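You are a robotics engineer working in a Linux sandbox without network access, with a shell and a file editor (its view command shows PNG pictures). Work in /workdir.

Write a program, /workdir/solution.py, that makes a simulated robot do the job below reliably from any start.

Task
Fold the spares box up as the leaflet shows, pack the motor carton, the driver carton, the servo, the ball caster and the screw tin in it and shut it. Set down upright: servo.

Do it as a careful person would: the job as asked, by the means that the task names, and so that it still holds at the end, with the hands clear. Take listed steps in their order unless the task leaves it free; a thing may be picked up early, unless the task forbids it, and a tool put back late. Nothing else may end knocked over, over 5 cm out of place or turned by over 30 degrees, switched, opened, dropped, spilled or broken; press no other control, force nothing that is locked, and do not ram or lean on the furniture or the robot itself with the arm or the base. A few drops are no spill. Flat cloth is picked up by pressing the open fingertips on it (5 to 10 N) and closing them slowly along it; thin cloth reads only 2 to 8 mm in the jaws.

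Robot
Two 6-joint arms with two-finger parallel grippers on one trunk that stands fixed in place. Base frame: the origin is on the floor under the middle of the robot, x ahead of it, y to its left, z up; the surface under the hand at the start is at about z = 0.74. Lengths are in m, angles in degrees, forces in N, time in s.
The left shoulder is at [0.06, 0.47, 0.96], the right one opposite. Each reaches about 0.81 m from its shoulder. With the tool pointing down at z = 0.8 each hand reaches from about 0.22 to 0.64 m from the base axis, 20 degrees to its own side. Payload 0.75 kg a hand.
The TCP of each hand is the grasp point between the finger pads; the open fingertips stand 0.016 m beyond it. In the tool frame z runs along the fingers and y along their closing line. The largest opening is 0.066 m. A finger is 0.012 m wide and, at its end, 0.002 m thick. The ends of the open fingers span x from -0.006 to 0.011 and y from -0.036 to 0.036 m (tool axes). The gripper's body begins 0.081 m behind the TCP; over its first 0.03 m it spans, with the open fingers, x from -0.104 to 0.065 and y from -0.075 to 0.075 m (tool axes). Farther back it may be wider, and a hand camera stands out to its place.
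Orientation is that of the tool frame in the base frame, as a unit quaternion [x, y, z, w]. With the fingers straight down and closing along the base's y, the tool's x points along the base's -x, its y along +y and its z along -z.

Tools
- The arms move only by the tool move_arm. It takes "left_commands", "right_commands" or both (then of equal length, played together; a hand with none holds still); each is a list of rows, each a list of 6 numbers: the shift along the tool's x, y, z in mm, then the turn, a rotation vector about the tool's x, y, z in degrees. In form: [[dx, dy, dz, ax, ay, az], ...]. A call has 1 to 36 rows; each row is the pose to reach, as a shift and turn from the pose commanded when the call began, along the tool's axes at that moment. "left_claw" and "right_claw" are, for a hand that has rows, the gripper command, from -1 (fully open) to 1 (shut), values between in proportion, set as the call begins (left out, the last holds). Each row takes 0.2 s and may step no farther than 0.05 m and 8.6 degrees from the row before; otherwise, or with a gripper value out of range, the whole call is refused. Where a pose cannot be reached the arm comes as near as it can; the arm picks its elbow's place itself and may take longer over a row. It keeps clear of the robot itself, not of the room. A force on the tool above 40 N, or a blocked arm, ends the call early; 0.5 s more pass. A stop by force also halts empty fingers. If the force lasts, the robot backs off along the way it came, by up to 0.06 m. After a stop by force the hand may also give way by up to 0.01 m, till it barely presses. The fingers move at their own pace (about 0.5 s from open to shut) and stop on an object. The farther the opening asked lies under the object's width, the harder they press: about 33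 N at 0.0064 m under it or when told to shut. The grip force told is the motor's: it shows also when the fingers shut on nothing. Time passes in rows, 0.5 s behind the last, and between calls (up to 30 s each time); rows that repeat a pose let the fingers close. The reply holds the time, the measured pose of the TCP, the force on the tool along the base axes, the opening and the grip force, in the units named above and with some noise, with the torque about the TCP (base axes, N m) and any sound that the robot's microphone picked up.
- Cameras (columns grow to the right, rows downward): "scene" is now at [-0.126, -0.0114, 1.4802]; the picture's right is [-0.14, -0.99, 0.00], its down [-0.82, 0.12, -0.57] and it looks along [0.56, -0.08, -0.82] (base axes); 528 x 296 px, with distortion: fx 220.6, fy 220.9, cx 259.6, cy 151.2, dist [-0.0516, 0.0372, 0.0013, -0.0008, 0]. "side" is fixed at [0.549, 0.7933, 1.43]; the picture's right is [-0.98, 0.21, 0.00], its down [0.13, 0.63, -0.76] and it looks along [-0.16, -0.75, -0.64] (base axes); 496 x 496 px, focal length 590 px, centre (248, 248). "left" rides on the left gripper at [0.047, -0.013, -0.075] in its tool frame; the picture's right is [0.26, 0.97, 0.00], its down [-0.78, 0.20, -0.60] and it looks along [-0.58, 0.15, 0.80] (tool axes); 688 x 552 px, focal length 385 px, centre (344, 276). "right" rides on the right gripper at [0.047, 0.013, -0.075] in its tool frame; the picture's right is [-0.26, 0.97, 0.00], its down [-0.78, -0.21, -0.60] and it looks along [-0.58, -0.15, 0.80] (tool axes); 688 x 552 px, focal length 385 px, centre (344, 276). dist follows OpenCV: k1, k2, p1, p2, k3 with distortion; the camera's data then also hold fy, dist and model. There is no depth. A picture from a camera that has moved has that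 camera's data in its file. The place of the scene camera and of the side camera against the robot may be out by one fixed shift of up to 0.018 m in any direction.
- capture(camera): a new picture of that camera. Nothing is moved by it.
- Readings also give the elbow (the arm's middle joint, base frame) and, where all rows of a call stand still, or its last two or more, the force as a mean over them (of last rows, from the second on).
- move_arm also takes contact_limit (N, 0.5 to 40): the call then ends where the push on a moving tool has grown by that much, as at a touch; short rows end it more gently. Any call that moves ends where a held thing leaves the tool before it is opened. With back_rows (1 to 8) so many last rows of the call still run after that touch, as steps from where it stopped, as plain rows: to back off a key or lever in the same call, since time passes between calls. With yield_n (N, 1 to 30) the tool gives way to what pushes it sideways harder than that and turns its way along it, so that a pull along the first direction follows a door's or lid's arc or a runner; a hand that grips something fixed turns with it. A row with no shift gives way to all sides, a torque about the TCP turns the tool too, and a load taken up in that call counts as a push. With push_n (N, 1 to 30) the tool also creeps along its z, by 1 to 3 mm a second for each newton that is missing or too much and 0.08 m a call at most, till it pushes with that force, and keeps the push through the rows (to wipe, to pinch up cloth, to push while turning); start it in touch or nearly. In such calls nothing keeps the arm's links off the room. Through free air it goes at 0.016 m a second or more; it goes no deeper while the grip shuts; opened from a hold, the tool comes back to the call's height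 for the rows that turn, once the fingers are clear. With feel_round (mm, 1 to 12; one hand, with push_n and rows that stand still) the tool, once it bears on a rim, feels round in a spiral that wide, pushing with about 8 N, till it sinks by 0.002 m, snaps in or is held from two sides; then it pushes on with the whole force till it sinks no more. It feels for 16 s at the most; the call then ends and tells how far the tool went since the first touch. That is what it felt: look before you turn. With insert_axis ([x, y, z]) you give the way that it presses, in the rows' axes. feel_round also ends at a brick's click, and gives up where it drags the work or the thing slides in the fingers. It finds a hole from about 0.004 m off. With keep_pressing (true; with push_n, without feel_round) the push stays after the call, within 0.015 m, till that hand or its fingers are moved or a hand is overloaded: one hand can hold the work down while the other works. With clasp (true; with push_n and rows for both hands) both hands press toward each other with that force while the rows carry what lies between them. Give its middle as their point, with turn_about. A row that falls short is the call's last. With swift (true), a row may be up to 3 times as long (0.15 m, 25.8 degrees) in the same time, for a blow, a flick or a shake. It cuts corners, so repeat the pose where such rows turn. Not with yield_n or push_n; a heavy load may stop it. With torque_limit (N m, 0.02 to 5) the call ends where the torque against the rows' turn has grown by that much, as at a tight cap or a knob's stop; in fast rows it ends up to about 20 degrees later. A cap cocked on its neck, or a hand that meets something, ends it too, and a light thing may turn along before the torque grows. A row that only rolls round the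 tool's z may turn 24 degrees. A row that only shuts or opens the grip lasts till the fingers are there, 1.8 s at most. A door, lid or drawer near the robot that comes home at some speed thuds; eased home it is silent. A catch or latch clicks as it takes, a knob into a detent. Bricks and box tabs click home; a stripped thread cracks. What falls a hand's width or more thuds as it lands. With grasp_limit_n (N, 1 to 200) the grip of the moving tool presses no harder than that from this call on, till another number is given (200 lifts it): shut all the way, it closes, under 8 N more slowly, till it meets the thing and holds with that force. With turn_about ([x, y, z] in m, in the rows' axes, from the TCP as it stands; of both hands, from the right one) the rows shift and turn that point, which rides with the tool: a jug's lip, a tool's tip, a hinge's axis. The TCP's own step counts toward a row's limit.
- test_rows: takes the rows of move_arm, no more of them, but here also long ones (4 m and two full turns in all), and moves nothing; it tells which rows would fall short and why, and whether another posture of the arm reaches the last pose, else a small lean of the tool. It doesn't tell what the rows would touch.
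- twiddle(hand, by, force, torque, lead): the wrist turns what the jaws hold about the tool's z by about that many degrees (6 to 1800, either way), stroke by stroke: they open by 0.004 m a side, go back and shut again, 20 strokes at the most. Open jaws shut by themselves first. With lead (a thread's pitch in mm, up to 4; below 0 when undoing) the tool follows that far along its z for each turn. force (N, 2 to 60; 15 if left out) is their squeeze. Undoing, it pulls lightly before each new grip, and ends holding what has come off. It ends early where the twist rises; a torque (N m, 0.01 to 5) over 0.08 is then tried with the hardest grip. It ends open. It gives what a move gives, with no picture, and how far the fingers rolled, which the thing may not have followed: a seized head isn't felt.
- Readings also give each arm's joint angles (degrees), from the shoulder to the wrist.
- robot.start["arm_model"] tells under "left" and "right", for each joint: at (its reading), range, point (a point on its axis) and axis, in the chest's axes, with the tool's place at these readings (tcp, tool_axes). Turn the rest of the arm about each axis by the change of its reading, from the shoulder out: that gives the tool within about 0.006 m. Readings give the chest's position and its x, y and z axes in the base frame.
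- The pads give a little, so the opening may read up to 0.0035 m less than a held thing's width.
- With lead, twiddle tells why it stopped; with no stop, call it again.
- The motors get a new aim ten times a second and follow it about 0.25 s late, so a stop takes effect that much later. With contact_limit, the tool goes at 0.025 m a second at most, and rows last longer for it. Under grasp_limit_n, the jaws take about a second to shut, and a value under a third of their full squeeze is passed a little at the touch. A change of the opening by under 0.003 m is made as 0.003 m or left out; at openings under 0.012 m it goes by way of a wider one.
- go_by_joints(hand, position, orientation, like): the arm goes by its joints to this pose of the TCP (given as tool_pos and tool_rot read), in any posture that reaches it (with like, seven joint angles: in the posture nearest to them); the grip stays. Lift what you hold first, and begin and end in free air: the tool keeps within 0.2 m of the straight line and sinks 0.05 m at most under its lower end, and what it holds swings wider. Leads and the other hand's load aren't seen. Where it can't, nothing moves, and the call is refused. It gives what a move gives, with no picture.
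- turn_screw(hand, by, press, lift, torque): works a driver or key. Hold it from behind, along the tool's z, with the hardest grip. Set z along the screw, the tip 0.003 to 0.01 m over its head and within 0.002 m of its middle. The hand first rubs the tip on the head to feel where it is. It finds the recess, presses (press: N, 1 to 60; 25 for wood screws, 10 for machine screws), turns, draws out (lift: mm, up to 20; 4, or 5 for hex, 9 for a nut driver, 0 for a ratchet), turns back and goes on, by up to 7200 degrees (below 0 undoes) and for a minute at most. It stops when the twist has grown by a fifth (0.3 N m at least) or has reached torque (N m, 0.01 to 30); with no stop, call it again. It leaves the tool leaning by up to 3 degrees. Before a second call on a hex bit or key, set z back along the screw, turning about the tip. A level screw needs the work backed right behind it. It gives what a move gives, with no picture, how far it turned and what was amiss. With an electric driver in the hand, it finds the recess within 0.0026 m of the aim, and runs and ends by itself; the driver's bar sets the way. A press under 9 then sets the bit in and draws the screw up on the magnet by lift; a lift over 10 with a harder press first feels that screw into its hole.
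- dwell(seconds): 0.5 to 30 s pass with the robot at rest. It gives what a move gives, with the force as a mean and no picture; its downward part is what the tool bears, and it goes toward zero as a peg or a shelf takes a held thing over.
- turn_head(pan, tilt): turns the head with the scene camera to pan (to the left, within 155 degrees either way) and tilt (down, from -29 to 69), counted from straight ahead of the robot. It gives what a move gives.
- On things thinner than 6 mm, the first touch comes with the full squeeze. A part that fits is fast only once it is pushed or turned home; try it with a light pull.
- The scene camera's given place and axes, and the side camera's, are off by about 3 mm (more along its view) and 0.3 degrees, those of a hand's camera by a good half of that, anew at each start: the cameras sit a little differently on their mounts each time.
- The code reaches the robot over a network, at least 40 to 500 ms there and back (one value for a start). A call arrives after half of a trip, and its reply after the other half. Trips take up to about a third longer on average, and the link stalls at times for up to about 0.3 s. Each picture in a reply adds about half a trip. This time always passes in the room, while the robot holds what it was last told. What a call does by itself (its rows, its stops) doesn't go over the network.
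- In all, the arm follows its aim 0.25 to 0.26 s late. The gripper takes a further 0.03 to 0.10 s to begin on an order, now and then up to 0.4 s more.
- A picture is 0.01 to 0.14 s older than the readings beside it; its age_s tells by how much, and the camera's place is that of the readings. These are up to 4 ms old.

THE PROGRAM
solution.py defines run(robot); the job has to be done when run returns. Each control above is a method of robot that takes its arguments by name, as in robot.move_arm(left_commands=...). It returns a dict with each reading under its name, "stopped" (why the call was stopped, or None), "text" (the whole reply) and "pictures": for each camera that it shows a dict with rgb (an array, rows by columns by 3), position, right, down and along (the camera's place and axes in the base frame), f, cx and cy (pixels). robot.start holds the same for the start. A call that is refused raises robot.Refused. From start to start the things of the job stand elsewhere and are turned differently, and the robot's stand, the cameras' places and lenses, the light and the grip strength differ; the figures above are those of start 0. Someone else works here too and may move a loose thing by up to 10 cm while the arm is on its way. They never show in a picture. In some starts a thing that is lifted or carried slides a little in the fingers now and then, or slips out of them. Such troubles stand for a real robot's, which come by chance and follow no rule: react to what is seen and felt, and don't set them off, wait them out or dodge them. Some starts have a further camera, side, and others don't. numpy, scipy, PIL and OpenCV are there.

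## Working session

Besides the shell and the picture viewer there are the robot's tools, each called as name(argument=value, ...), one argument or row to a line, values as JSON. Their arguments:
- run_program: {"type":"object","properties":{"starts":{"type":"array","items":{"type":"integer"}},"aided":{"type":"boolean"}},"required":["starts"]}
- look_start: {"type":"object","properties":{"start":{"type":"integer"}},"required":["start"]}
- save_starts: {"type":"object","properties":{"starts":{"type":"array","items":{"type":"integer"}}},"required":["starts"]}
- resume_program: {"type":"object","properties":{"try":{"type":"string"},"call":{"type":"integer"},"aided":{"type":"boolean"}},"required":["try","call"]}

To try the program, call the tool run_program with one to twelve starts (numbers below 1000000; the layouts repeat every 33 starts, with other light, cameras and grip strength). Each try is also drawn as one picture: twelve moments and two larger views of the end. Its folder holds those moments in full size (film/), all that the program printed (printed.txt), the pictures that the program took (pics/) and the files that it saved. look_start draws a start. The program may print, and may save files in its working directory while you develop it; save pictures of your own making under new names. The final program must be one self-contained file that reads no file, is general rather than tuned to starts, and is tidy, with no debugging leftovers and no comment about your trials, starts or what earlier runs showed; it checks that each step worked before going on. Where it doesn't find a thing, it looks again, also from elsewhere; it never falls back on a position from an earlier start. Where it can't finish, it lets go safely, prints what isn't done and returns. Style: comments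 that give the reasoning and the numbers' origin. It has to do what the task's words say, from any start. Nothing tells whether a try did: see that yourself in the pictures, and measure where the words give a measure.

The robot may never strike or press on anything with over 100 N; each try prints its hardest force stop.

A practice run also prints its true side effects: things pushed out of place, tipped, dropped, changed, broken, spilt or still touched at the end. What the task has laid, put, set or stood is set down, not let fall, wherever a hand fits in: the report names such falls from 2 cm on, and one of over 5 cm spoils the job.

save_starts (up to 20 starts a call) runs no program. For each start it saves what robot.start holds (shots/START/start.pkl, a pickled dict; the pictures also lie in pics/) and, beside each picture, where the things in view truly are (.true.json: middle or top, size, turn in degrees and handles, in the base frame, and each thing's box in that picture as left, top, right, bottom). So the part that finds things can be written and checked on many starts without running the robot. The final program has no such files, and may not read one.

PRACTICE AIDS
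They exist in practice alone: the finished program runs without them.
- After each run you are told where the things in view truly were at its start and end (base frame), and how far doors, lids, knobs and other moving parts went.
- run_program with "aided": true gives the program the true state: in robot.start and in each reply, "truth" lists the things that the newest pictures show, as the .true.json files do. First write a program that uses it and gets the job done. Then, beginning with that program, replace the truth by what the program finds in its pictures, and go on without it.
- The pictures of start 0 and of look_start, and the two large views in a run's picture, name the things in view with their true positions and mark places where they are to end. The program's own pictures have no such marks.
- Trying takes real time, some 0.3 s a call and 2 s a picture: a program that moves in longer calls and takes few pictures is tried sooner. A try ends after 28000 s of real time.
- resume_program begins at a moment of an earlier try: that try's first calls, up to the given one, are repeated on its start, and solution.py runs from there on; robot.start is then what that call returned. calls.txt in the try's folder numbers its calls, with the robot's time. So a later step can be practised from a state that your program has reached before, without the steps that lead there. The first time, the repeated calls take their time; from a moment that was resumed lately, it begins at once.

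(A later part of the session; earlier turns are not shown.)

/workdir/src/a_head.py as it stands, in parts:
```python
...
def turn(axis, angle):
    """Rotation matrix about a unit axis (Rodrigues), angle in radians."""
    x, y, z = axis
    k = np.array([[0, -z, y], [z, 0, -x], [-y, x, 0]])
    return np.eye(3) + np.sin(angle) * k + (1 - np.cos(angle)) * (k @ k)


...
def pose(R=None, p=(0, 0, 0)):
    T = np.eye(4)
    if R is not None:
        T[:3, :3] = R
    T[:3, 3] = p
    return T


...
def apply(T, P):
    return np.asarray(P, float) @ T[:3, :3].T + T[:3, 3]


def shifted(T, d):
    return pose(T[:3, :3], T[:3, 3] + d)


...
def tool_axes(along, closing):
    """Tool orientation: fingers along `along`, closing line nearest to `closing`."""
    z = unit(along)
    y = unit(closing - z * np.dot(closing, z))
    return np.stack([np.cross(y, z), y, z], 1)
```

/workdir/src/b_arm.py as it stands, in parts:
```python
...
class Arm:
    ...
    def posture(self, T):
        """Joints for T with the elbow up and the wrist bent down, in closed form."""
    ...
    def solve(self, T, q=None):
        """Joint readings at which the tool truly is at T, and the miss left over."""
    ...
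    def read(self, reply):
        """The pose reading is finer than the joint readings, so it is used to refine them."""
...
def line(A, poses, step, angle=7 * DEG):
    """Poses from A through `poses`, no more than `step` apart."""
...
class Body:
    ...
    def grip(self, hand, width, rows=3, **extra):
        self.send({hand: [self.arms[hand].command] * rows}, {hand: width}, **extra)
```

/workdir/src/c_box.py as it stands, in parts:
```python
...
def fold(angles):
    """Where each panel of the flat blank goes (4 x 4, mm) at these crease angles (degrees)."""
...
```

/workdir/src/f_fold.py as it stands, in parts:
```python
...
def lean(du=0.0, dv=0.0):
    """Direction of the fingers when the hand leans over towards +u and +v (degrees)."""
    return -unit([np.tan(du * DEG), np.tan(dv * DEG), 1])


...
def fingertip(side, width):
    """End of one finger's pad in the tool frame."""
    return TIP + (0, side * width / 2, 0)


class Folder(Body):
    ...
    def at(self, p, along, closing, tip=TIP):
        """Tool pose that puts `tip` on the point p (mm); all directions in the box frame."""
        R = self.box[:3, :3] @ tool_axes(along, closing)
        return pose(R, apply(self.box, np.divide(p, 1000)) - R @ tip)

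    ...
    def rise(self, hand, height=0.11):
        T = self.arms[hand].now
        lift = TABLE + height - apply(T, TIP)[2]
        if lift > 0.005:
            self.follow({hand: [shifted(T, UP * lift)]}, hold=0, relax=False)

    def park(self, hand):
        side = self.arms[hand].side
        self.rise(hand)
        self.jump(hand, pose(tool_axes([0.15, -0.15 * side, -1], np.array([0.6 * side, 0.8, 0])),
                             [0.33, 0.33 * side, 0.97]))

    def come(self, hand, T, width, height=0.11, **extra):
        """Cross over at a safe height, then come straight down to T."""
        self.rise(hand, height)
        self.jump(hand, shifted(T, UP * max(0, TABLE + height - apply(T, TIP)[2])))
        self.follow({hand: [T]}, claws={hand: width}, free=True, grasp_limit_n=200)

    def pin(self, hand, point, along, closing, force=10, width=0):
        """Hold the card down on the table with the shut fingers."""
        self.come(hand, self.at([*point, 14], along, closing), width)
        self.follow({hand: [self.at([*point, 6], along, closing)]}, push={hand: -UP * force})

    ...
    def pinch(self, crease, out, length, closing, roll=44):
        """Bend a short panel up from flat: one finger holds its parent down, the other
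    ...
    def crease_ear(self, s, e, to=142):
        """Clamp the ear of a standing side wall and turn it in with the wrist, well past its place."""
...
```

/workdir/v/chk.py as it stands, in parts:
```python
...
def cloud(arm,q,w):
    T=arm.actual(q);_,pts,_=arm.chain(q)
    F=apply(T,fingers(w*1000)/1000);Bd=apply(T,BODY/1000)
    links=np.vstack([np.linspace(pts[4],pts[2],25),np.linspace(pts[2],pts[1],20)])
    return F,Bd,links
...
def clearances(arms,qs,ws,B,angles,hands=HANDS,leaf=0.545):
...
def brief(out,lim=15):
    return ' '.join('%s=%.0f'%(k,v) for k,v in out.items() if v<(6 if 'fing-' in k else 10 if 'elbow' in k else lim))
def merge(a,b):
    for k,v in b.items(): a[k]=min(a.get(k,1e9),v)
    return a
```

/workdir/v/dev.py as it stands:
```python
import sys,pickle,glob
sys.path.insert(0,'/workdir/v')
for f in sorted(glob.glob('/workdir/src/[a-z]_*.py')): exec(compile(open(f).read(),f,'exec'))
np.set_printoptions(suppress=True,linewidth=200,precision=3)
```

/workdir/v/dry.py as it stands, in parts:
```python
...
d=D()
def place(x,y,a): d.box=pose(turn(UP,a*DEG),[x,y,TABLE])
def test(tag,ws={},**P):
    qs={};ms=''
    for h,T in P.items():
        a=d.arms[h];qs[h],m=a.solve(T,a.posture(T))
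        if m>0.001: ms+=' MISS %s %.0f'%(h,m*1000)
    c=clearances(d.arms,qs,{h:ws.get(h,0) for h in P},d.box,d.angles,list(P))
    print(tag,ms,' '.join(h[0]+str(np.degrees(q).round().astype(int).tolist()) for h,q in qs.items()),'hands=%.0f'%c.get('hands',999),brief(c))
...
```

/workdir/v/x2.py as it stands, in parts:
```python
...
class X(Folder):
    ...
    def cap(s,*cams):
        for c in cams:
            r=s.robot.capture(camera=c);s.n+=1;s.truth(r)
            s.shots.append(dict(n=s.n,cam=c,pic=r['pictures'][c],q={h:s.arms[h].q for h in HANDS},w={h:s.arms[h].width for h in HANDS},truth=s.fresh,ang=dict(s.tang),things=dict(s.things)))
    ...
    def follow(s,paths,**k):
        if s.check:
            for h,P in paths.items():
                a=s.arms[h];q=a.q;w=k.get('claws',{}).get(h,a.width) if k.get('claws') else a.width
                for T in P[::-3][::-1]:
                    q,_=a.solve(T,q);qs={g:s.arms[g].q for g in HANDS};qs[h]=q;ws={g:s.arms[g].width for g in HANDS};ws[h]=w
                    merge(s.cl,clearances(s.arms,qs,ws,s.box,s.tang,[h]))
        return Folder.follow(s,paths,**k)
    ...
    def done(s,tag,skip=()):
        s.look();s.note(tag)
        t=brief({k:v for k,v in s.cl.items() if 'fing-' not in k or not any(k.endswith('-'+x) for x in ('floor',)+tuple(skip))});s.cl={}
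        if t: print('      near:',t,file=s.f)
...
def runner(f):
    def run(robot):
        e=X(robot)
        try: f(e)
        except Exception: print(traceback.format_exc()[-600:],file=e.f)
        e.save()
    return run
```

```bash
cd /workdir && cat v/chk.py v/dry.py v/flat.py v/crop.py v/m.py v/g.py v/last.sh; ls runs | tail -8; ls start0/pics
```

```text
from dev import *
from scipy.spatial import cKDTree
def _box(x,y,z,d=8):
    g=[np.linspace(a,b,max(2,int((b-a)/d)+1)) for a,b in (x,y,z)]
    P=np.stack(np.meshgrid(*g,indexing='ij'),-1).reshape(-1,3)
    on=np.any([(P[:,i]==g[i][0])|(P[:,i]==g[i][-1]) for i in range(3)],0)
    return P[on]
BODY=np.vstack([_box((-35,35),(-78,78),(-112,-75)),_box((-120,-55),(-22,22),(-150,-95)),_box((-55,-35),(-15,15),(-150,-112)),_box((40,65),(-28,28),(-100,-78)),_box((-30,30),(-30,30),(-200,-112))])
def fingers(w):
    P=[]
    for z in np.arange(16,-76,-4.):
        k=min((16-z)/76,1)
        for x in np.linspace(-6-28*k,11+17*k,4):
            for y in (0,2+26*k):
                P+=[(x,w/2+y,z),(x,-w/2-y,z)]
    return np.array(P)
def cloud(arm,q,w):
    T=arm.actual(q);_,pts,_=arm.chain(q)
    F=apply(T,fingers(w*1000)/1000);Bd=apply(T,BODY/1000)
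    links=np.vstack([np.linspace(pts[4],pts[2],25),np.linspace(pts[2],pts[1],20)])
    return F,Bd,links
def panel_dist(P,name,frames):
    Q=apply(inv(frames[name]),P);poly=np.array(PANELS[name][3],np.float32)
    a=poly;b=np.roll(poly,-1,0);d=b-a
    t=np.clip(((Q[:,None,:2]-a)*d).sum(2)/(d*d).sum(1),0,1);e=np.linalg.norm(Q[:,None,:2]-a-t[...,None]*d,axis=2).min(1)
    x,y=Q[:,0:1],Q[:,1:2];ins=(((a[:,1]>y)!=(b[:,1]>y))&(x<d[:,0]*(y-a[:,1])/np.where(d[:,1]==0,1e-9,d[:,1])+a[:,0])).sum(1)%2==1
    return np.hypot(np.where(ins,0,e),np.maximum(abs(Q[:,2]-1.5)-1.5,0))
def nm(n): return n if isinstance(n,str) else {-1:'n',1:'f'}[n[1]]+({'side':'S','wing':'W'}.get(n[0]) or {-1:'FE',1:'BE'}[n[2]])
def clearances(arms,qs,ws,B,angles,hands=HANDS,leaf=0.545):
    out={};C={h:cloud(arms[h],qs[h],ws[h]) for h in qs};fr=fold(angles)
    for h in hands:
        F,Bd,L=C[h];A=np.vstack([F,Bd]);k=h[0]+':';q=qs[h];a=arms[h]
        out[k+'table']=min(Bd[:,2].min(),L[:,2].min()-0.035)*1000-740
        m=(A[:,1]>-0.15)&(A[:,1]<0.45)&(A[:,2]<1.02)
        if m.any(): out[k+'leaf']=((leaf+(A[m,2]-.74)*.555-A[m,0])*0.875).min()*1000
        out[k+'plat']=np.hypot(np.maximum(A[:,0]-.175,0),np.maximum(A[:,2]-.833,0)).min()*1000
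        out[k+'wristdeg']=abs(q[4])/DEG; out[k+'limdeg']=np.minimum(q-a.limits[:,0],a.limits[:,1]-q).min()/DEG
        out[k+'elbowdeg']=(q[2]-a.limits[2,0])/DEG
        Pb=apply(inv(B),Bd)*1000;Pf=apply(inv(B),F)*1000
        for n in PANELS:
            out[k+'body-'+nm(n)]=panel_dist(Pb,n,fr).min(); out[k+'fing-'+nm(n)]=panel_dist(Pf,n,fr).min()
    if len(C)==2:
        l,r=C['left'],C['right'];tl,tr=cKDTree(np.vstack(l[:2])),cKDTree(np.vstack(r[:2]))
        out['hands']=1000*min(tl.query(np.vstack(r[:2]))[0].min(),tl.query(r[2])[0].min()-.035,tr.query(l[2])[0].min()-.035,cKDTree(l[2]).query(r[2])[0].min()-.07)
    return out
def brief(out,lim=15):
    return ' '.join('%s=%.0f'%(k,v) for k,v in out.items() if v<(6 if 'fing-' in k else 10 if 'elbow' in k else lim))
def merge(a,b):
    for k,v in b.items(): a[k]=min(a.get(k,1e9),v)
    return a
import sys; sys.path.insert(0,'/workdir/v')
from chk import *
st=pickle.load(open('/workdir/shots/15/start.pkl','rb'))
class D(Folder):
    def __init__(s): s.arms={h:Arm(st,h) for h in HANDS};s.angles={}
d=D()
def place(x,y,a): d.box=pose(turn(UP,a*DEG),[x,y,TABLE])
def test(tag,ws={},**P):
    qs={};ms=''
    for h,T in P.items():
        a=d.arms[h];qs[h],m=a.solve(T,a.posture(T))
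        if m>0.001: ms+=' MISS %s %.0f'%(h,m*1000)
    c=clearances(d.arms,qs,{h:ws.get(h,0) for h in P},d.box,d.angles,list(P))
    print(tag,ms,' '.join(h[0]+str(np.degrees(q).round().astype(int).tolist()) for h,q in qs.items()),'hands=%.0f'%c.get('hands',999),brief(c))
if __name__=='__main__':
    place(0.345,0.16,0)
    pin=d.at([-10,-55,6],lean(0,-45),-U)
    d.angles={('side',1):25}
    test('fs0',left=d.at([144,55,12],lean(14,12),U),right=pin)
    d.angles={('side',1):146}
    test('fs1',left=d.at([62,55,24],lean(14,12),U),right=pin)
    d.angles={('side',1):85}
    for cl in (U,V,-V): test('fbe0',left=d.at([120,103,30],lean(0,12),cl),right=pin);test('fbe1',left=d.at([70,52,30],lean(0,12),cl),right=pin)
    pin=d.at([-10,55,6],lean(0,35),U)
    for cl in (-U,V,-V): test('ffe0',right=d.at([120,-103,30],lean(0,-25),cl),left=pin);test('ffe1',right=d.at([70,-52,30],lean(0,-25),cl),left=pin)
import numpy as np, cv2
from scipy.spatial.transform import Rotation as Rot
from g import project
HALF=np.array([(0,-171.7),(33,-171.7),(35,-175),(67,-175),(69,-171.7),(87.3,-171.7),(89.9,-128.5),(90,-122.5),(95.7,-122.5),(95.7,-132.3),(125.5,-132.3),(136,-112.3),(136,-74.3),(137.5,-74.3),(137.5,74.3),(135.7,74.3),(135.7,106),(125.7,126.2),(95.2,126.2),(88.2,128),(95,129.8),(103,135),(110,143),(117,154),(124.7,167.5),(124.7,243.8),(88.2,258),(88.2,265.3),(82.7,265.3),(70.7,302),(0,302)],float)/1000
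def outline(half=None):
    h=HALF if half is None else half
    return np.vstack([h[1:-1],(h[1:-1]*[-1,1])[::-1]])
def samples(poly,step=0.004):
    P=[];N=[];I=[]
    for i,(a,b) in enumerate(zip(poly,np.roll(poly,-1,0))):
        L=np.linalg.norm(b-a)
        if L<0.008: continue
        n=int(L/step); t=(b-a)/L
        for s in np.linspace(0.002,L-0.002,max(n,2)):
            P.append(a+t*s);N.append([t[1],-t[0]]);I.append(i)
    return np.array(P),np.array(N),np.array(I)
def T_of(p):
    T=np.eye(4);R=np.stack([p['right'],p['down'],p['along']],1);u,_,vt=np.linalg.svd(R);T[:3,:3]=u@vt;T[:3,3]=p['position'];return T
def with_T(p,T):
    q=dict(p);q['right'],q['down'],q['along']=T[:3,0],T[:3,1],T[:3,2];q['position']=T[:3,3];return q
def box_T(x,y,yaw,z=0.74):
    T=np.eye(4);T[:3,:3]=Rot.from_euler('z',yaw,degrees=True).as_matrix();T[:3,3]=x,y,z;return T
def samp(img,uv):
    return cv2.remap(img,(uv[...,0]-0.5).astype(np.float32),(uv[...,1]-0.5).astype(np.float32),cv2.INTER_LINEAR,borderValue=np.nan if img.ndim==2 else (np.nan,)*3)
def fit(p,T,ranges=(45,30,20,12,8,5,3,3),th=0.0026,prior=(0.01,0.06),poly=None):
    """T: camera in the box frame"""
    P,N,I=samples(outline() if poly is None else poly)
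    img=np.log(cv2.GaussianBlur(p['rgb'].astype(np.float32),(0,0),0.8)+8)
    lin=cv2.GaussianBlur(p['rgb'].astype(np.float32),(0,0),0.7)
    T0=T.copy()
    for rg in ranges:
        facing=((T[:2,3]-P)*N).sum(1)>0
        z=np.where(facing,th*0.5,th)
        P3=np.c_[P,z];N3=np.c_[N,0*z]
        q=with_T(p,T);uv=project(q,P3);t=project(q,P3+1e-3*np.c_[-N[:,1],N[:,0],0*z])-uv
        n=np.c_[t[:,1],-t[:,0]];n/=np.linalg.norm(n,axis=1)[:,None]
        n*=np.sign((n*(project(q,P3+1e-3*N3)-uv)).sum(1))[:,None]
        s=np.arange(-rg-3,rg+3.01,0.5)
        pr=samp(lin,uv[:,None]+n[:,None]*s[None,:,None])
        b=pr[...,2]
        g=(b[:,4:-8]-b[:,8:-4]); inn=pr[:,:-12];out=pr[:,12:]
        chroma=lambda c:np.log((c[...,0]+5)/(c[...,2]+5))
        ok=(chroma(out)-chroma(inn)>0.15)&(out[...,0]>0.3*inn[...,0])&(inn[...,2]>1.4*out[...,2])
        g=np.nan_to_num(g); gs=np.where(ok,g,0)
        k=gs.argmax(1);ar=np.arange(len(k));good=(gs[ar,k]>12)&(k>0)&(k<g.shape[1]-1)&((P3-T[:3,3])@T[:3,2]>0.03)
        k=np.clip(k,1,g.shape[1]-2);a,c,d=g[ar,k-1],g[ar,k],g[ar,k+1]
        off=s[6:-6][k]+0.5*np.clip(0.5*(a-d)/np.minimum(a-2*c+d,-1e-6),-1,1)
        tgt=(uv+n*off[:,None])[good];nn=n[good];PP=P3[good]
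        if good.sum()<10: return T,0,9,None
        for it in range(4):
            def res(x):
                D=np.eye(4);D[:3,:3]=Rot.from_rotvec(x[3:]).as_matrix();D[:3,3]=x[:3];T2=T@D
                E=np.linalg.inv(T0)@T2
                return np.r_[((project(with_T(p,T2),PP)-tgt)*nn).sum(1),np.r_[E[:3,3]/prior[0],Rot.from_matrix(E[:3,:3]).as_rotvec()/prior[1]]*max(1,rg/2)],T2
            r,_=res(np.zeros(6));J=np.stack([(res(e*1e-5)[0]-r)/1e-5 for e in np.eye(6)],1)
            sc=max(0.6,rg/4);w=1/(1+(r/sc)**2);w[-6:]=1
            H=J.T@(J*w[:,None]);x=-np.linalg.solve(H,J.T@(w*r));r,T=res(x)
    r=r[:-6]
    return T,int((abs(r)<1.2).sum()),float(np.median(abs(r))),dict(nn=nn,I=I[good],r=r,tgt=tgt,cov=np.linalg.inv(H),P=PP)
def ortho_box(p,T,res=0.0003,z=0.0026,u=(-0.145,0.145),v=(-0.185,0.31)):
    U,V=np.meshgrid(np.arange(u[1],u[0],-res),np.arange(v[1],v[0],-res),indexing='ij')
    return samp(p['rgb'].astype(np.float32),project(with_T(p,T),np.stack([U,V,U*0+z],-1)))
def true_box(things):
    """least squares on the listed pivots, better than the rounded yaw"""
    piv={'inner wall':(0,-.1285),'wall top':(0,-.1215),'front wall':(0,-.0765),'back wall':(0,.0765),'lid':(0,.1217),'lid flap':(0,.265),'left side':(-.0915,0),'right side':(.0915,0)}
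    A=[];B=[]
    for t in things:
        n=t['name']
        if n=='spares box': A.append((0,0));B.append(t['centre'][:2]);yaw=t['yaw']
        elif n[11:] in piv: A.append(piv[n[11:]]);B.append(t['pivot'][:2])
    A=np.array(A);B=np.array(B);a=A-A.mean(0);b=B-B.mean(0)
    if np.ptp(A,axis=0).max()>0.1: yaw=np.degrees(np.arctan2((a[:,0]*b[:,1]-a[:,1]*b[:,0]).sum(),(a*b).sum()))
    c=B.mean(0)-Rot.from_euler('z',yaw,degrees=True).apply(np.r_[A.mean(0),0])[:2]
    return box_T(*c,yaw)
import sys,pickle,glob; sys.path.insert(0,'/workdir/v')
import numpy as np,cv2
from g import project
from m import montage
d=sorted(glob.glob('/workdir/runs/*'))[-1] if len(sys.argv)<5 else sys.argv[4]
S=[s for s in pickle.load(open(d+'/shots.pkl','rb')) if s['cam']==sys.argv[1]]
if len(sys.argv)>3 and sys.argv[3]!='all': S=[S[int(i)] for i in sys.argv[3].split(',')]
ims=[];r=int(sys.argv[2])
for s in S:
    im=s['pic']['rgb'][...,::-1]
    if r:
        c=project(s['pic'],np.array(s['things']['spares box']['centre'])+[0,0,0.04]).astype(int)
        im=cv2.copyMakeBorder(im,r,r,r,r,0)[c[1]:c[1]+2*r,c[0]:c[0]+2*r];im=cv2.resize(im,(420,420),interpolation=cv2.INTER_CUBIC)
    ims.append(np.ascontiguousarray(im))
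cv2.imwrite('/workdir/pics/t.png',montage(ims,3,1.0 if r else 0.7,[str(s['n']) for s in S]))
import sys, cv2, numpy as np
def montage(files, cols, scale=1.0, labels=None):
    ims=[cv2.imread(f) if isinstance(f,str) else f for f in files]
    ims=[cv2.resize(i,None,fx=scale,fy=scale,interpolation=cv2.INTER_AREA if scale<1 else cv2.INTER_CUBIC) for i in ims]
    h=max(i.shape[0] for i in ims); w=max(i.shape[1] for i in ims)
    rows=(len(ims)+cols-1)//cols
    out=np.zeros((rows*h,cols*w,3),np.uint8)
    for k,i in enumerate(ims):
        r,c=divmod(k,cols); out[r*h:r*h+i.shape[0],c*w:c*w+i.shape[1]]=i
        lab=labels[k] if labels else (files[k].split('/')[-1][:-4] if isinstance(files[k],str) else str(k))
        cv2.putText(out,str(lab),(c*w+3,r*h+14),cv2.FONT_HERSHEY_SIMPLEX,0.5,(0,255,255),1)
    return out
if __name__=='__main__':
    out,cols,scale=sys.argv[1],int(sys.argv[2]),float(sys.argv[3])
    cv2.imwrite(out,montage(sys.argv[4:],cols,scale))
import numpy as np, cv2
def project(p,P):
    P=np.asarray(P,float); d=P-p['position']
    x=d@p['right'];y=d@p['down'];z=d@p['along']
    x=x/z;y=y/z
    if 'dist' in p:
        k1,k2,p1,p2,k3=p['dist']; r=x*x+y*y; g=1+k1*r+k2*r*r+k3*r**3
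        x,y=x*g+2*p1*x*y+p2*(r+2*x*x), y*g+p1*(r+2*y*y)+2*p2*x*y
    return np.stack([p['f']*x+p['cx'],p.get('fy',p['f'])*y+p['cy']],-1)
def ortho(p,x0,x1,y0,y1,z,res):
    # image up = +x, left = +y
    xs=np.arange(x1,x0,-res); ys=np.arange(y1,y0,-res)
    X,Y=np.meshgrid(xs,ys,indexing='ij')
    uv=project(p,np.stack([X,Y,np.full_like(X,z)],-1)).astype(np.float32)
    return cv2.remap(p['rgb'][...,::-1].copy(),uv[...,0]-0.5,uv[...,1]-0.5,cv2.INTER_CUBIC)
d=$(ls -d /workdir/runs/* | tail -1); echo $d; cat $d/log.txt
023_start15
024_start15
025_start15
026_start15
027_start15
028_start15
029_start15
030_start15
000_left.json
000_left.png
000_right.json
000_right.png
000_scene.json
000_scene.png
000_side.json
000_side.png
```

View /workdir/start0/pics/000_side.png

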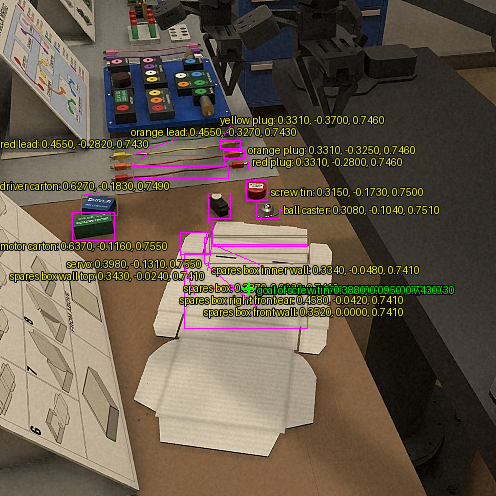

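View /workdir/start0/pics/000_scene.png

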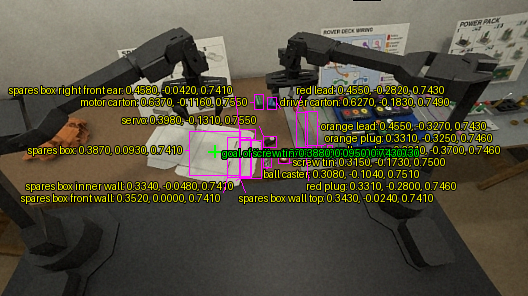

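```bash
cd /workdir && sh v/last.sh; cat > /tmp/t1.py <<'E'
import sys; sys.path.insert(0,'/workdir/v')
from dry import *
def hold(s,e,side,angle):
    ear=('ear',s,e);held=[116.5*s,111.5*e,1.5]
    frame=fold({('side',s):side,ear:angle})[ear]
    return d.at(apply(frame,held),-s*frame[:3,0],-e*frame[:3,2])
for pl in ((0.39,0.164,9),(0.388,0.15,0)):
  place(*pl);print(pl)
  d.angles={('side',1):81,('side',-1):81}
  for p,al in (((70,-158),lean(14,-42)),((60,-160),lean(5,-42)),((-55,-158),lean(0,-40))):
    for cl in (1,-1):
      for z in (6,110):
        test('%s %s z%d'%(p,cl,z),right=d.at([*p,z],al,cl*np.cross(Z,al)))
E
python3 /tmp/t1.py
```

```text
/workdir/runs/030_start15
   # taken
r/v/x2.py", line 52, in follow
    return Folder.follow(s,paths,**k)
           ~~~~~~~~~~~~~^^^^^^^^^^^^^
  File "/workdir/src/b_arm.py", line 247, in follow
    commands[h] = arm.commands(line(arm.goal if onward else arm.now, poses, step), hold, relax and h not in push, push.get(h))
                  ~~~~~~~~~~~~^^^^^^^^^^^^^^^^^^^^^^^^^^^^^^^^^^^^^^^^^^^^^^^^^^^^^^^^^^^^^^^^^^^^^^^^^^^^^^^^^^^^^^^^^^^^^^^^
  File "/workdir/src/b_arm.py", line 155, in commands
    raise GiveUp(f"the {self.hand} arm cannot reach {T[:3, 3].round(3)}")
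dev.GiveUp: the right arm cannot reach [0.489 0.012 0.823]

(0.39, 0.164, 9)
(70, -158) 1 z6  MISS right 73 r[37, 70, 27, 44, 72, -90] hands=999 r:limdeg=0
(70, -158) 1 z110  r[37, 69, 21, 42, 82, -81] hands=999 r:limdeg=1
(70, -158) -1 z6  MISS right 74 r[36, 70, 28, 45, 72, 88] hands=999 r:leaf=-2 r:limdeg=0
(70, -158) -1 z110  r[36, 68, 24, 43, 80, 97] hands=999 r:limdeg=2
(60, -160) 1 z6  r[38, 65, 50, 48, 57, -91] hands=999 r:leaf=3 r:limdeg=5 r:fing-inner=0
(60, -160) 1 z110  r[38, 54, 50, 43, 64, -82] hands=999 
(60, -160) -1 z6  r[37, 65, 51, 48, 56, 87] hands=999 r:table=4 r:leaf=-1 r:limdeg=5 r:fing-inner=0
(60, -160) -1 z110  r[37, 54, 52, 44, 63, 96] hands=999 
(-55, -158) 1 z6  r[46, 45, 90, 63, 35, -104] hands=999 r:fing-inner=0
(-55, -158) 1 z110  r[46, 33, 90, 50, 42, -86] hands=999 
(-55, -158) -1 z6  r[46, 46, 91, 65, 35, 74] hands=999 r:table=11 r:fing-inner=0
(-55, -158) -1 z110  r[46, 33, 91, 51, 42, 91] hands=999 
(0.388, 0.15, 0)
(70, -158) 1 z6  r[37, 59, 63, 52, 54, -100] hands=999 r:limdeg=11 r:fing-inner=0
(70, -158) 1 z110  r[37, 48, 63, 47, 61, -90] hands=999 
(70, -158) -1 z6  r[36, 59, 63, 53, 54, 79] hands=999 r:table=2 r:leaf=11 r:limdeg=11 r:fing-inner=0
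(70, -158) -1 z110  r[36, 48, 64, 47, 60, 89] hands=999 
(60, -160) 1 z6  r[39, 53, 74, 57, 42, -98] hands=999 r:fing-inner=0
(60, -160) 1 z110  r[39, 42, 74, 48, 49, -85] hands=999 
(60, -160) -1 z6  r[38, 53, 76, 58, 42, 80] hands=999 r:table=4 r:fing-inner=0
(60, -160) -1 z110  r[38, 42, 76, 49, 49, 93] hands=999 
(-55, -158) 1 z6  r[50, 40, 101, 78, 25, -109] hands=999 r:fing-inner=0
(-55, -158) 1 z110  r[50, 27, 101, 53, 31, -82] hands=999 
(-55, -158) -1 z6  r[49, 41, 103, 81, 25, 67] hands=999 r:table=11 r:fing-inner=0
(-55, -158) -1 z110  r[49, 27, 103, 56, 30, 95] hands=999 
```

```bash
cd /workdir && python3 - <<'E'
import re
p='src/f_fold.py';s=open(p).read()
s+='''
    def haul(self, hand, s, place, v=0):
        """Take a standing side wall between the pads, which squares the box to them, and slide it."""
        wall = fold(self.angles)["side", s]
        T = self.at(apply(wall, [112 * s, v, CARD / 2]), -s * wall[:3, 0], self.arms[hand].side * -s * wall[:3, 2])
        self.come(hand, T, 0.03)
        self.grip(hand, 0)
        goal = pose(turn(UP, place[2] * DEG), (*place[:2], TABLE))
        self.follow({hand: [goal @ inv(self.box) @ T]}, step=0.02)
        self.grip(hand, 0.024)
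        self.rise(hand)
'''
open(p,'w').write(s)
E
cat > solution.py <<'E'
import sys; sys.path.insert(0,'/workdir/v')
from x2 import *
def job(e):
    e.cap('scene');e.haul('left',FAR,(0.388,0.15,0));e.done('haul',('fS',));e.park('left')
    for s,p,al in ((NEAR,(60,-160),lean(5,-42)),(FAR,(-55,-158),lean(0,-40))):
        e.pin('right',p,al,np.cross(Z,al),8); e.done('pin',('front','rim','inner'))
        for k in (FRONT,REAR):
            e.crease_ear(s,k); e.done('ear',('nFE','fFE','nBE','fBE'))
        e.park('left')
    e.park('right')
    e.pinch((0,-121.5),-V,50.2,V); e.done('inner',('front','rim','inner'))
    e.cap('side')
run=runner(job)
E
```

```text
(no output)
```

resume_program(
  try="028_start15",
  call=132,
  aided=true,
)

```text
start 15: the program ran to its end; ended at 434 s after 38 calls; force stops 0; side effects: spares inner is still touched; picture: runs/031_start15/film.png
truly, at the start (base frame, m): spares box middle [0.398, 0.004, 0.741], turned 11.0 degrees; motor carton middle [0.591, -0.226, 0.755], turned -20.0 degrees; spares box inside top [0.398, 0.006, 0.743], turned 11.0 degrees; driver carton middle [0.447, -0.222, 0.749], turned -128.0 degrees; servo middle [0.388, -0.228, 0.755], turned -94.0 degrees; ball caster middle [0.555, -0.151, 0.751], turned -4.0 degrees; screw tin middle [0.309, -0.207, 0.75], turned -152.0 degrees; spares box back wall middle [0.38, 0.102, 0.741], turned to -0.0 degrees (shut 90.0, open 0.0); spares box left side middle [0.286, -0.017, 0.741], turned to 0.0 degrees (shut 90.0, open 0.0); spares box left back ear middle [0.268, 0.08, 0.741], turned to 0.0 degrees (shut 90.0, open 0.0); spares box front wall middle [0.417, -0.093, 0.741], turned to -0.0 degrees (shut 90.0, open 0.0);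 spares box right side middle [0.511, 0.026, 0.741], turned to 0.0 degrees (shut 90.0, open 0.0); spares box left front ear middle [0.305, -0.117, 0.741], turned to -0.0 degrees (shut 90.0, open 0.0); spares box lid middle [0.363, 0.194, 0.741], turned to 0.0 degrees (shut 90.0, open 0.0); spares box right back ear middle [0.492, 0.123, 0.741], turned to 0.0 degrees (shut 90.0, open 0.0); spares box wall top middle [0.422, -0.119, 0.741], turned to -0.0 degrees (shut 90.0, open 0.0)
truly, at the end (base frame, m): spares box middle [0.388, 0.15, 0.742], turned 1.0 degrees; motor carton middle [0.591, -0.226, 0.755], turned -20.0 degrees; spares box inside top [0.388, 0.152, 0.743], turned 1.0 degrees; driver carton middle [0.447, -0.222, 0.749], turned -128.0 degrees; servo middle [0.388, -0.228, 0.755], turned -94.0 degrees; ball caster middle [0.555, -0.151, 0.751], turned -4.0 degrees; screw tin middle [0.309, -0.207, 0.75], turned -152.0 degrees; spares box inner wall middle [0.389, 0.0, 0.741], turned to 0.2 degrees (shut 90.0, open 0.0); spares box wall top middle [0.389, 0.025, 0.741], turned to -0.2 degrees (shut 90.0, open 0.0); spares box front wall middle [0.389, 0.051, 0.742], turned to 0.0 degrees (shut 90.0, open 0.0); spares box left front ear middle [0.322, 0.071, 0.768], turned to 79.0 degrees (shut 90.0, open 0.0); spares box right front ear middle [0.484, 0.049, 0.764], turned to -0.7 degrees (shut 90.0, open 0.0); spares box right side middle [0.483, 0.151, 0.764], turned to 80.7 degrees (shut 90.0, open 0.0); spares box left side middle [0.293, 0.149, 0.764], turned to 81.6 degrees (shut 90.0, open 0.0); leaflet middle [0.665, 0.099, 0.873], turned -88.0 degrees; spares box right back ear middle [0.482, 0.25, 0.764], turned to -1.4 degrees (shut 90.0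, open 0.0)
truly, parts that move: spares box back wall turns from 90 (shut) to 0 (open) degrees: -0 at the start, -0.4 to -0 on the way, 0 at the end; spares box left side turns from 90 (shut) to 0 (open) degrees: 0 at the start, 0 to 88.6 on the way, 81.6 at the end; spares box left back ear turns from 90 (shut) to 0 (open) degrees: 0 at the start, 0 to 141.9 on the way, 80.8 at the end; spares box front wall turns from 90 (shut) to 0 (open) degrees: -0 at the start, -0.3 to 0.7 on the way, 0 at the end; spares box right side turns from 90 (shut) to 0 (open) degrees: 0 at the start, 0 to 81.1 on the way, 80.7 at the end; spares box left front ear turns from 90 (shut) to 0 (open) degrees: -0 at the start, -1.4 to 141.2 on the way, 79 at the end; spares box lid turns from 90 (shut) to 0 (open) degrees: 0 at the start, 0 to 0.2 on the way, -0 at the end; spares box right back ear turns from 90 (shut) to 0 (open) degrees: 0 at the start, -1.5 to 0 on the way, -1.4 at the end
```

```bash
cd /workdir && sh v/last.sh; cat runs/031_start15/calls.txt | tail -12 | cut -c1-200
```

```text
/workdir/runs/031_start15
   # taken
8 haul (0.388 0.150 0) nS=81 nBE=8 fS=81 fBE=-2
13 pin (0.388 0.151 0) nW=1
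16 ear clamp (0.388 0.151 0) tip[-96, -110, 26] F[-3, 8, 0] w2 nFE=-1
18 ear over (0.387 0.151 1) tip[-68, -44, 28] F[-1, 1, -1] w2 nS=87 nFE=141
22 ear (0.388 0.151 1) nS=81 nFE=79
      near: hands=3
25 ear clamp (0.388 0.151 1) tip[-89, 110, 29] F[1, -2, 2] w2 
27 ear over (0.388 0.151 1) tip[-69, 45, 29] F[-1, 3, 1] w2 nS=88 nBE=142
31 ear (0.388 0.151 1) nS=82 nBE=81
37 pin (0.388 0.150 1) 
ir/v/x2.py", line 52, in follow
    return Folder.follow(s,paths,**k)
           ~~~~~~~~~~~~~^^^^^^^^^^^^^
  File "/workdir/src/b_arm.py", line 247, in follow
    commands[h] = arm.commands(line(arm.goal if onward else arm.now, poses, step), hold, relax and h not in push, push.get(h))
                  ~~~~~~~~~~~~^^^^^^^^^^^^^^^^^^^^^^^^^^^^^^^^^^^^^^^^^^^^^^^^^^^^^^^^^^^^^^^^^^^^^^^^^^^^^^^^^^^^^^^^^^^^^^^^
  File "/workdir/src/b_arm.py", line 155, in commands
    raise GiveUp(f"the {self.hand} arm cannot reach {T[:3, 3].round(3)}")
dev.GiveUp: the left arm cannot reach [0.481 0.054 0.836]

159 414.2 s dwell
160 418.8 s move_arm
161 420.4 s move_arm
162 421.8 s move_arm
163 422.0 s capture
164 424.1 s go_by_joints
165 426.0 s move_arm
166 427.5 s go_by_joints
167 429.5 s move_arm
168 430.7 s move_arm
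169 431.1 s capture
170 434.2 s go_by_joints
```

```bash
cd /workdir
cat > v/dry.py <<'E'
import sys; sys.path.insert(0,'/workdir/v')
from chk import *
st=pickle.load(open('/workdir/shots/15/start.pkl','rb'))
class R0:
    def dwell(s,**k): pass
class D(Folder):
    def __init__(s):
        s.arms={h:Arm(st,h) for h in HANDS};s.angles={n:0 for n in CREASES};s.robot=R0();s.cl={};s.miss=0;s.leaf=0.545
        for h in HANDS: s.arms[h].q=s.arms[h].posture(pose(tool_axes([0.15,-0.15*s.arms[h].side,-1],np.array([0.6*s.arms[h].side,0.8,0])),[0.33,0.33*s.arms[h].side,0.97]));s.arms[h].goal=s.arms[h].now
    def take(s,r): pass
    def note(s,*a): pass
    def look(s): pass
    def chk(s,hs):
        merge(s.cl,clearances(s.arms,{h:s.arms[h].q for h in HANDS},{h:s.arms[h].width for h in HANDS},s.box,s.angles,hs,s.leaf))
    def follow(s,paths,step=0.03,claws=None,onward=False,**k):
        for h,P in paths.items():
            a=s.arms[h]
            if claws and h in claws: a.width=claws[h]
            L=line(a.now,P,0.03,10*DEG)
            for i,T in enumerate(L):
                q0=a.q;a.q,m=a.solve(T,a.q);s.miss=max(s.miss,m)
                merge(s.cl,{h[0]+':jumpdeg':45-abs(a.q-q0).max()/DEG})
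                if i%2==0 or i==len(L)-1: s.chk([h])
            a.goal=P[-1]
        return True
    def settle(s,h,T,**k): s.follow({h:[T]})
    def jump(s,h,T):
        a=s.arms[h];a.q,m=a.solve(T,a.posture(T));s.miss=max(s.miss,m);a.goal=T;s.chk([h])
    def grip(s,h,w,**k): s.arms[h].width=max(w,0.003)
    def done(s,tag,skip=(),lim=15):
        t=brief({k:v for k,v in s.cl.items() if 'fing-' not in k or not any(k.endswith('-'+x) for x in ('floor',)+tuple(skip))},lim)
        print(' ',tag,'MISS %.0f'%(s.miss*1000) if s.miss>0.001 else '',t);s.cl={};s.miss=0
d=D()
def place(x,y,a): d.box=pose(turn(UP,a*DEG),[x,y,TABLE])
def test(tag,ws={},**P):
    qs={};ms=''
    for h,T in P.items():
        a=d.arms[h];qs[h],m=a.solve(T,a.posture(T))
        if m>0.001: ms+=' MISS %s %.0f'%(h,m*1000)
    c=clearances(d.arms,qs,{h:ws.get(h,0) for h in P},d.box,d.angles,list(P))
    print(tag,ms,' '.join(h[0]+str(np.degrees(q).round().astype(int).tolist()) for h,q in qs.items()),'hands=%.0f'%c.get('hands',999),brief(c))
E
cat > /tmp/t1.py <<'E'
import sys; sys.path.insert(0,'/workdir/v')
from dry import *
EARS=('nFE','fFE','nBE','fBE','inner','rim','front')
for pl in ((0.36,0.17,0),(0.37,0.18,0),(0.36,0.16,8),(0.37,0.16,-8)):
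  place(*pl);print(pl)
  d.angles.update({('side',1):81,('side',-1):81})
  for s,p,al in ((NEAR,(60,-160),lean(5,-42)),(NEAR,(72,-162),lean(5,-48)),(FAR,(-55,-158),lean(0,-40))):
      d.park('left');d.cl={};d.pin('right',p,al,np.cross(Z,al),8); d.done('pin%s'%(p,),EARS)
      for k in (FRONT,REAR):
          d.crease_ear(s,k); d.done('ear %d %d'%(s,k),EARS,25)
E
time python3 /tmp/t1.py
```

```text
(0.36, 0.17, 0)
  pin(60, -160)  
  ear -1 -1  l:plat=11 hands=3
  ear -1 1  l:plat=11 l:wristdeg=22 l:limdeg=22
  pin(72, -162)  
  ear -1 -1  l:plat=11 hands=11
  ear -1 1  l:plat=11 l:wristdeg=22 l:limdeg=22
  pin(-55, -158)  
  ear 1 -1  l:limdeg=6
  ear 1 1  
(0.37, 0.18, 0)
  pin(60, -160)  
  ear -1 -1  l:plat=14 hands=3
  ear -1 1  l:plat=14 l:wristdeg=22
  pin(72, -162)  r:limdeg=15
  ear -1 -1  l:plat=14 hands=11
  ear -1 1  l:plat=14 l:wristdeg=22
  pin(-55, -158)  
  ear 1 -1  l:limdeg=5
  ear 1 1  
(0.36, 0.16, 8)
  pin(60, -160)  r:limdeg=12
  ear -1 -1  l:plat=16 hands=3
  ear -1 1  l:plat=11 l:limdeg=7
  pin(72, -162)  r:limdeg=10
  ear -1 -1  l:plat=16 hands=11
  ear -1 1  l:plat=11 l:limdeg=7
  pin(-55, -158)  r:limdeg=14
  ear 1 -1  l:limdeg=4
  ear 1 1  
(0.37, 0.16, -8)
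  pin(60, -160)  
  ear -1 -1  l:plat=11 hands=3
  ear -1 1  l:plat=24 l:wristdeg=22
  pin(72, -162)  
  ear -1 -1  l:plat=11 hands=11
  ear -1 1  l:plat=24 l:wristdeg=22
  pin(-55, -158)  r:wristdeg=15
  ear 1 -1 MISS 142 l:limdeg=0 l:elbowdeg=0
  ear 1 1  l:leaf=25
real	0m19.351s
user	0m18.223s
sys	0m0.359s
```

```bash
cd /workdir && cat > /tmp/t1.py <<'E'
import sys; sys.path.insert(0,'/workdir/v')
from dry import *
EARS=('nFE','fFE','nBE','fBE','inner','rim','front')
for pl in ((0.36,0.17,0),(0.36,0.17,5)):
  place(*pl);print(pl)
  d.angles.update({('side',1):81,('side',-1):81})
  for s,p,al,cl in ((NEAR,(65,-160),lean(0,-35),V),(NEAR,(65,-160),lean(0,-35),-V),(NEAR,(65,-160),lean(0,-40),-V-U),(NEAR,(65,-160),lean(0,-40),V-U),(FAR,(-60,-160),lean(0,-35),V),(FAR,(-60,-160),lean(0,-35),-V),(FAR,(-60,-160),lean(0,-40),-U)):
      d.park('left');d.cl={};d.pin('right',p,al,cl,8); print('table',d.cl['r:table']);d.done('pin%s %s'%(p,cl),EARS)
      for k in (FRONT,):
          d.crease_ear(s,k); print(d.cl['hands']);d.done('ear %d %d'%(s,k),EARS,25)
E
time python3 /tmp/t1.py
```

```text
(0.36, 0.17, 0)
table 35.803603322728804
  pin(65, -160) [0. 1. 0.]  
3.96448098501992
  ear -1 -1  l:plat=11 hands=4
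table 35.80378124091612
  pin(65, -160) [-0. -1. -0.]  r:limdeg=6
2.6558228945037143
  ear -1 -1  l:plat=11 hands=3
table 29.91210107002405
  pin(65, -160) [-1. -1. -0.]  r:limdeg=9
1.05194349589794
  ear -1 -1  l:plat=11 hands=1
table 29.912293500318583
  pin(65, -160) [-1.  1.  0.]  
2.759441818995711
  ear -1 -1  l:plat=11 hands=3
table 35.804536919322345
  pin(-60, -160) [0. 1. 0.]  
35.439515773127525
  ear 1 -1  l:limdeg=6
table 33.88337928586918
  pin(-60, -160) [-0. -1. -0.] MISS 22 r:plat=0 r:limdeg=0
39.5540153181215
  ear 1 -1  l:limdeg=6
table 39.441557431505544
  pin(-60, -160) [-1. -0. -0.]  r:limdeg=8
40.880249330821115
  ear 1 -1  l:limdeg=6
(0.36, 0.17, 5)
table 35.80347158793006
  pin(65, -160) [0. 1. 0.]  r:limdeg=14
3.964444006520546
  ear -1 -1  l:plat=12 hands=4
table 35.803664948453616
  pin(65, -160) [-0. -1. -0.]  r:limdeg=4
2.655753075647693
  ear -1 -1  l:plat=12 hands=3
table 29.911980631839242
  pin(65, -160) [-1. -1. -0.]  r:limdeg=7
1.0520681830683105
  ear -1 -1  l:plat=12 hands=1
table 29.912242450148597
  pin(65, -160) [-1.  1.  0.]  r:limdeg=15
2.7595161819498695
  ear -1 -1  l:plat=12 hands=3
table 35.80422168966072
  pin(-60, -160) [0. 1. 0.]  
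35.43960711726766
  ear 1 -1  l:limdeg=6
table 33.26035334378889
  pin(-60, -160) [-0. -1. -0.] MISS 31 r:limdeg=0
38.288467652824195
  ear 1 -1  l:limdeg=6
table 39.44115563754292
  pin(-60, -160) [-1. -0. -0.]  r:limdeg=6
40.880634064156474
  ear 1 -1  l:limdeg=6
real	0m12.766s
user	0m12.218s
sys	0m0.272s
```

```bash
cd /workdir && cat > /tmp/t1.py <<'E'
import sys; sys.path.insert(0,'/workdir/v')
from dry import *
def hold(s,e,side,angle,c):
    ear=('ear',s,e);held=[116.5*s,111.5*e,1.5]
    frame=fold({('side',s):side,ear:angle})[ear]
    return d.at(apply(frame,held),-s*frame[:3,0],-e*c*frame[:3,2])
place(0.36,0.17,0)
d.angles.update({('side',1):81,('side',-1):81})
for s in (-1,1):
  for e in (-1,1):
    for c in (1,-1):
      print(s,e,c,[np.degrees(d.arms['left'].posture(hold(s,e,85,a,c))[5]).round() for a in (0,40,80,120,142)])
E
python3 /tmp/t1.py
```

```text
-1 -1 1 [np.float64(-20.0), np.float64(16.0), np.float64(53.0), np.float64(92.0), np.float64(114.0)]
-1 -1 -1 [np.float64(159.0), np.float64(-164.0), np.float64(-126.0), np.float64(-87.0), np.float64(-64.0)]
-1 1 1 [np.float64(141.0), np.float64(98.0), np.float64(59.0), np.float64(23.0), np.float64(4.0)]
-1 1 -1 [np.float64(-37.0), np.float64(-80.0), np.float64(-119.0), np.float64(-156.0), np.float64(-175.0)]
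1 -1 1 [np.float64(134.0), np.float64(94.0), np.float64(53.0), np.float64(11.0), np.float64(-12.0)]
1 -1 -1 [np.float64(-45.0), np.float64(-85.0), np.float64(-126.0), np.float64(-169.0), np.float64(168.0)]
1 1 1 [np.float64(-66.0), np.float64(-25.0), np.float64(18.0), np.float64(60.0), np.float64(83.0)]
1 1 -1 [np.float64(112.0), np.float64(155.0), np.float64(-161.0), np.float64(-119.0), np.float64(-96.0)]
```

```bash
cd /workdir && cat > /tmp/t1.py <<'E'
import sys; sys.path.insert(0,'/workdir/v')
from dry import *
def hold(s,e,side,angle,c=1,up=119.5):
    ear=('ear',s,e);held=[up*s,111.5*e,1.5]
    frame=fold({('side',s):side,ear:angle})[ear]
    return d.at(apply(frame,held),-s*frame[:3,0],-e*c*frame[:3,2])
place(0.36,0.17,0)
L,R=d.arms['left'],d.arms['right']
cl=[]
for a in np.linspace(0,142,12):
    T=hold(-1,-1,np.interp(a,[0,40],[81,87]),a);q,m=L.solve(T,L.posture(T));F,B,_=cloud(L,q,0.003);cl+=[F,B]
tl=cKDTree(np.vstack(cl))
out=[]
for du in (0,8,16,24):
  for dv in (-35,-42,-48):
    for roll in (-60,-30,0,30,60,90):
      al=lean(du,dv);c=turn(al,roll*DEG)@np.cross(Z,al)
      T=d.at([72,-162,6],al,c);q,m=R.solve(T,R.posture(T))
      if m>0.001: continue
      F,B,Lk=cloud(R,q,0)
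      out.append((round(1000*min(tl.query(np.vstack([F,B]))[0].min(),tl.query(Lk)[0].min()-.035)),du,dv,roll,round(B[:,2].min()*1000-740),round(np.minimum(q-R.limits[:,0],R.limits[:,1]-q).min()/DEG)))
for o in sorted(out)[::-1][:25]: print(o)
E
python3 /tmp/t1.py
```

```text
(39, 24, -48, 60, 1, 8)
(37, 24, -48, 90, 5, 7)
(35, 16, -48, 60, 4, 12)
(34, 24, -48, 30, 14, 8)
(32, 24, -42, 60, 12, 6)
(31, 24, -42, 90, 15, 6)
(31, 16, -48, 90, 7, 12)
(30, 8, -48, 60, 5, 15)
(29, 24, -42, 30, 24, 7)
(28, 16, -42, 60, 15, 11)
(27, 16, -48, 30, 17, 12)
(27, 8, -48, 90, 8, 15)
(25, 24, -35, 90, 26, 3)
(25, 24, -35, 60, 23, 3)
(24, 24, -35, 30, 35, 4)
(24, 16, -42, 90, 19, 11)
(24, 0, -48, 60, 6, 18)
(23, 0, -48, 90, 9, 18)
(21, 8, -42, 60, 18, 15)
(20, 24, -48, 0, 20, 9)
(20, 16, -35, 60, 29, 10)
(20, 16, -42, 30, 28, 12)
(20, 8, -48, 30, 18, 15)
(19, 8, -42, 90, 21, 15)
(17, 24, -48, -60, 1, 5)
```

```bash
cd /workdir && cat >> src/f_fold.py <<'E'

    def chain_point(self, angles, reach=26):
        """The point of the inner wall's outer face that is pushed, at these three crease angles."""
        return apply(fold(dict(zip(("front", "rim", "inner"), angles)))["inner"], [0, -128.5 - reach, 0])

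    def pin_floor(self):
        self.pin("left", (0, 22), lean(0, 35), -U, 14)

    def raise_front(self):
        """Slip the lower finger under the lifted edge of the inner wall and push the front up."""
        hand, width = "right", 0.04
        start = np.array([self.angles[n] for n in ("front", "rim", "inner")])
        edge = self.chain_point(start, 43.2)

        def finger(p):
            return self.at(p, lean(0, -43), V, fingertip(-1, width))

        self.come(hand, finger([0, edge[1] - 12, 12]), width)
        self.settle(hand, finger([0, edge[1] - 8, 4]))
        self.follow({hand: [finger([0, edge[1] + 11, 3.5])]}, step=0.006)
        self.note("under", hand)
        way = [finger(self.chain_point(start + s * ((92, 32, 38) - start))) for s in np.linspace(0.1, 1, 10)]
        self.follow({hand: way}, step=0.008, onward=True)
        self.note("raised", hand)
        self.take(self.robot.dwell(seconds=20))
        self.follow({hand: way[:2:-1] + [shifted(way[3], -0.025 * way[3][:3, 2])]}, step=0.015)
        self.rise(hand, 0.13)

    def roll_front(self):
        """The upper finger turns the inner wall over while the lower one backs the front wall."""
        hand, width = "right", 0.034
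        start = np.array([self.angles[n] for n in ("front", "rim", "inner")])

        def upper(p, tilt=45):
            return self.at(p, lean(0, -tilt), V, fingertip(1, width))

        def lower(z, tilt):
            return self.at([0, -78, z], lean(0, -tilt), V, fingertip(-1, width))

        first = self.chain_point(start)
        self.come(hand, upper(first - 25 * V), width, height=0.13)
        way = [upper(self.chain_point(start + s * ((88, 28, 32) - start))) for s in np.linspace(0, 0.9, 7)]
        self.follow({hand: way + [lower(38, 45)]}, step=0.008)
        self.note("up", hand)
        self.follow({hand: [lower(38 - (45 - t) * 0.15, t) for t in (40, 35, 30, 25, 20, 15)]}, step=0.008, onward=True)
        self.note("over", hand)
        self.follow({"left": [shifted(self.arms["left"].now, self.box[:3, :3] @ (0, 0.03, 0.08))]})
        self.follow({hand: [lower(30, 7), lower(27, 0), lower(20, 0)]}, step=0.005, onward=True)
        self.note("down", hand)
        self.grip(hand, 0, rows=6)
        self.note("squeezed", hand)
        self.grip(hand, 0.03)
        self.rise(hand)
E
cat > /tmp/t1.py <<'E'
import sys; sys.path.insert(0,'/workdir/v')
from dry import *
EARS=('nFE','fFE','nBE','fBE','inner','rim','front')
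d.angles.update({('side',1):81,('side',-1):81,**{('ear',s,e):80 for s in (1,-1) for e in (1,-1)}})
for pl in ((0.36,0.17,0),(0.38,0.17,0)):
  place(*pl);print(pl);d.angles.update(front=0,rim=0,inner=0)
  d.park('right');d.pinch((0,-121.5),-V,50.2,V);d.done('pinch',EARS,25)
  d.angles.update(inner=20)
  d.pin_floor();d.done('pin',EARS,25);d.raise_front();d.done('raise',EARS,25)
for pl in ((0.36,0.10,0),(0.38,0.09,0)):
  place(*pl);print(pl);d.angles.update(front=48,rim=14,inner=20);d.park('right');d.cl={}
  d.pin_floor();d.done('pin',EARS,25);d.roll_front();d.done('roll',EARS,25)
E
time python3 /tmp/t1.py
```

```text
(0.36, 0.17, 0)
  pinch  l:table=19 l:limdeg=16 l:body-floor=16 l:body-nFE=14 l:body-fS=24 l:body-fFE=17
  pin  l:body-lid=22 l:body-nBE=21 l:body-fBE=21
  raise  r:limdeg=16
(0.38, 0.17, 0)
  pinch  l:table=19 l:limdeg=13 l:body-floor=16 l:body-nFE=14 l:body-fS=24 l:body-fFE=17
  pin  l:body-lid=22 l:body-nBE=21 l:body-fBE=21
  raise  r:limdeg=14
(0.36, 0.1, 0)
  pin  l:body-lid=22 l:body-nBE=21 l:body-fBE=21
  roll  r:limdeg=4 r:body-inner=24
(0.38, 0.09, 0)
  pin  l:body-lid=22 l:body-nBE=21 l:body-fBE=21
  roll  r:limdeg=3 r:body-inner=24
real	0m3.241s
user	0m3.278s
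sys	0m0.084s
```

```bash
cd /workdir && cat > solution.py <<'E'
import sys; sys.path.insert(0,'/workdir/v')
from x2 import *
CH=('front','rim','inner')
def job(e):
    e.cap('scene');e.park('right');e.haul('left',FAR,(0.36,0.17,0));e.done('haul',('fS',));e.park('left')
    for s,p,al in ((FAR,(-55,-158),lean(0,-40)),):
        e.pin('right',p,al,np.cross(Z,al),8); e.done('pin',CH)
        for k in (FRONT,REAR):
            e.crease_ear(s,k); e.done('ear',('nFE','fFE','nBE','fBE'))
    e.park('right')
    e.pinch((0,-121.5),-V,50.2,V); e.done('inner',CH)
    e.cap('side')
    e.pin_floor();e.raise_front();e.done('raise',CH);e.cap('side');e.park('right')
    e.haul('left',FAR,(0.37,0.085,0),v=30);e.done('haul',('fS',))
    e.pin_floor();e.roll_front();e.done('roll',CH);e.cap('side')
run=runner(job)
E
```

```text
(no output)
```

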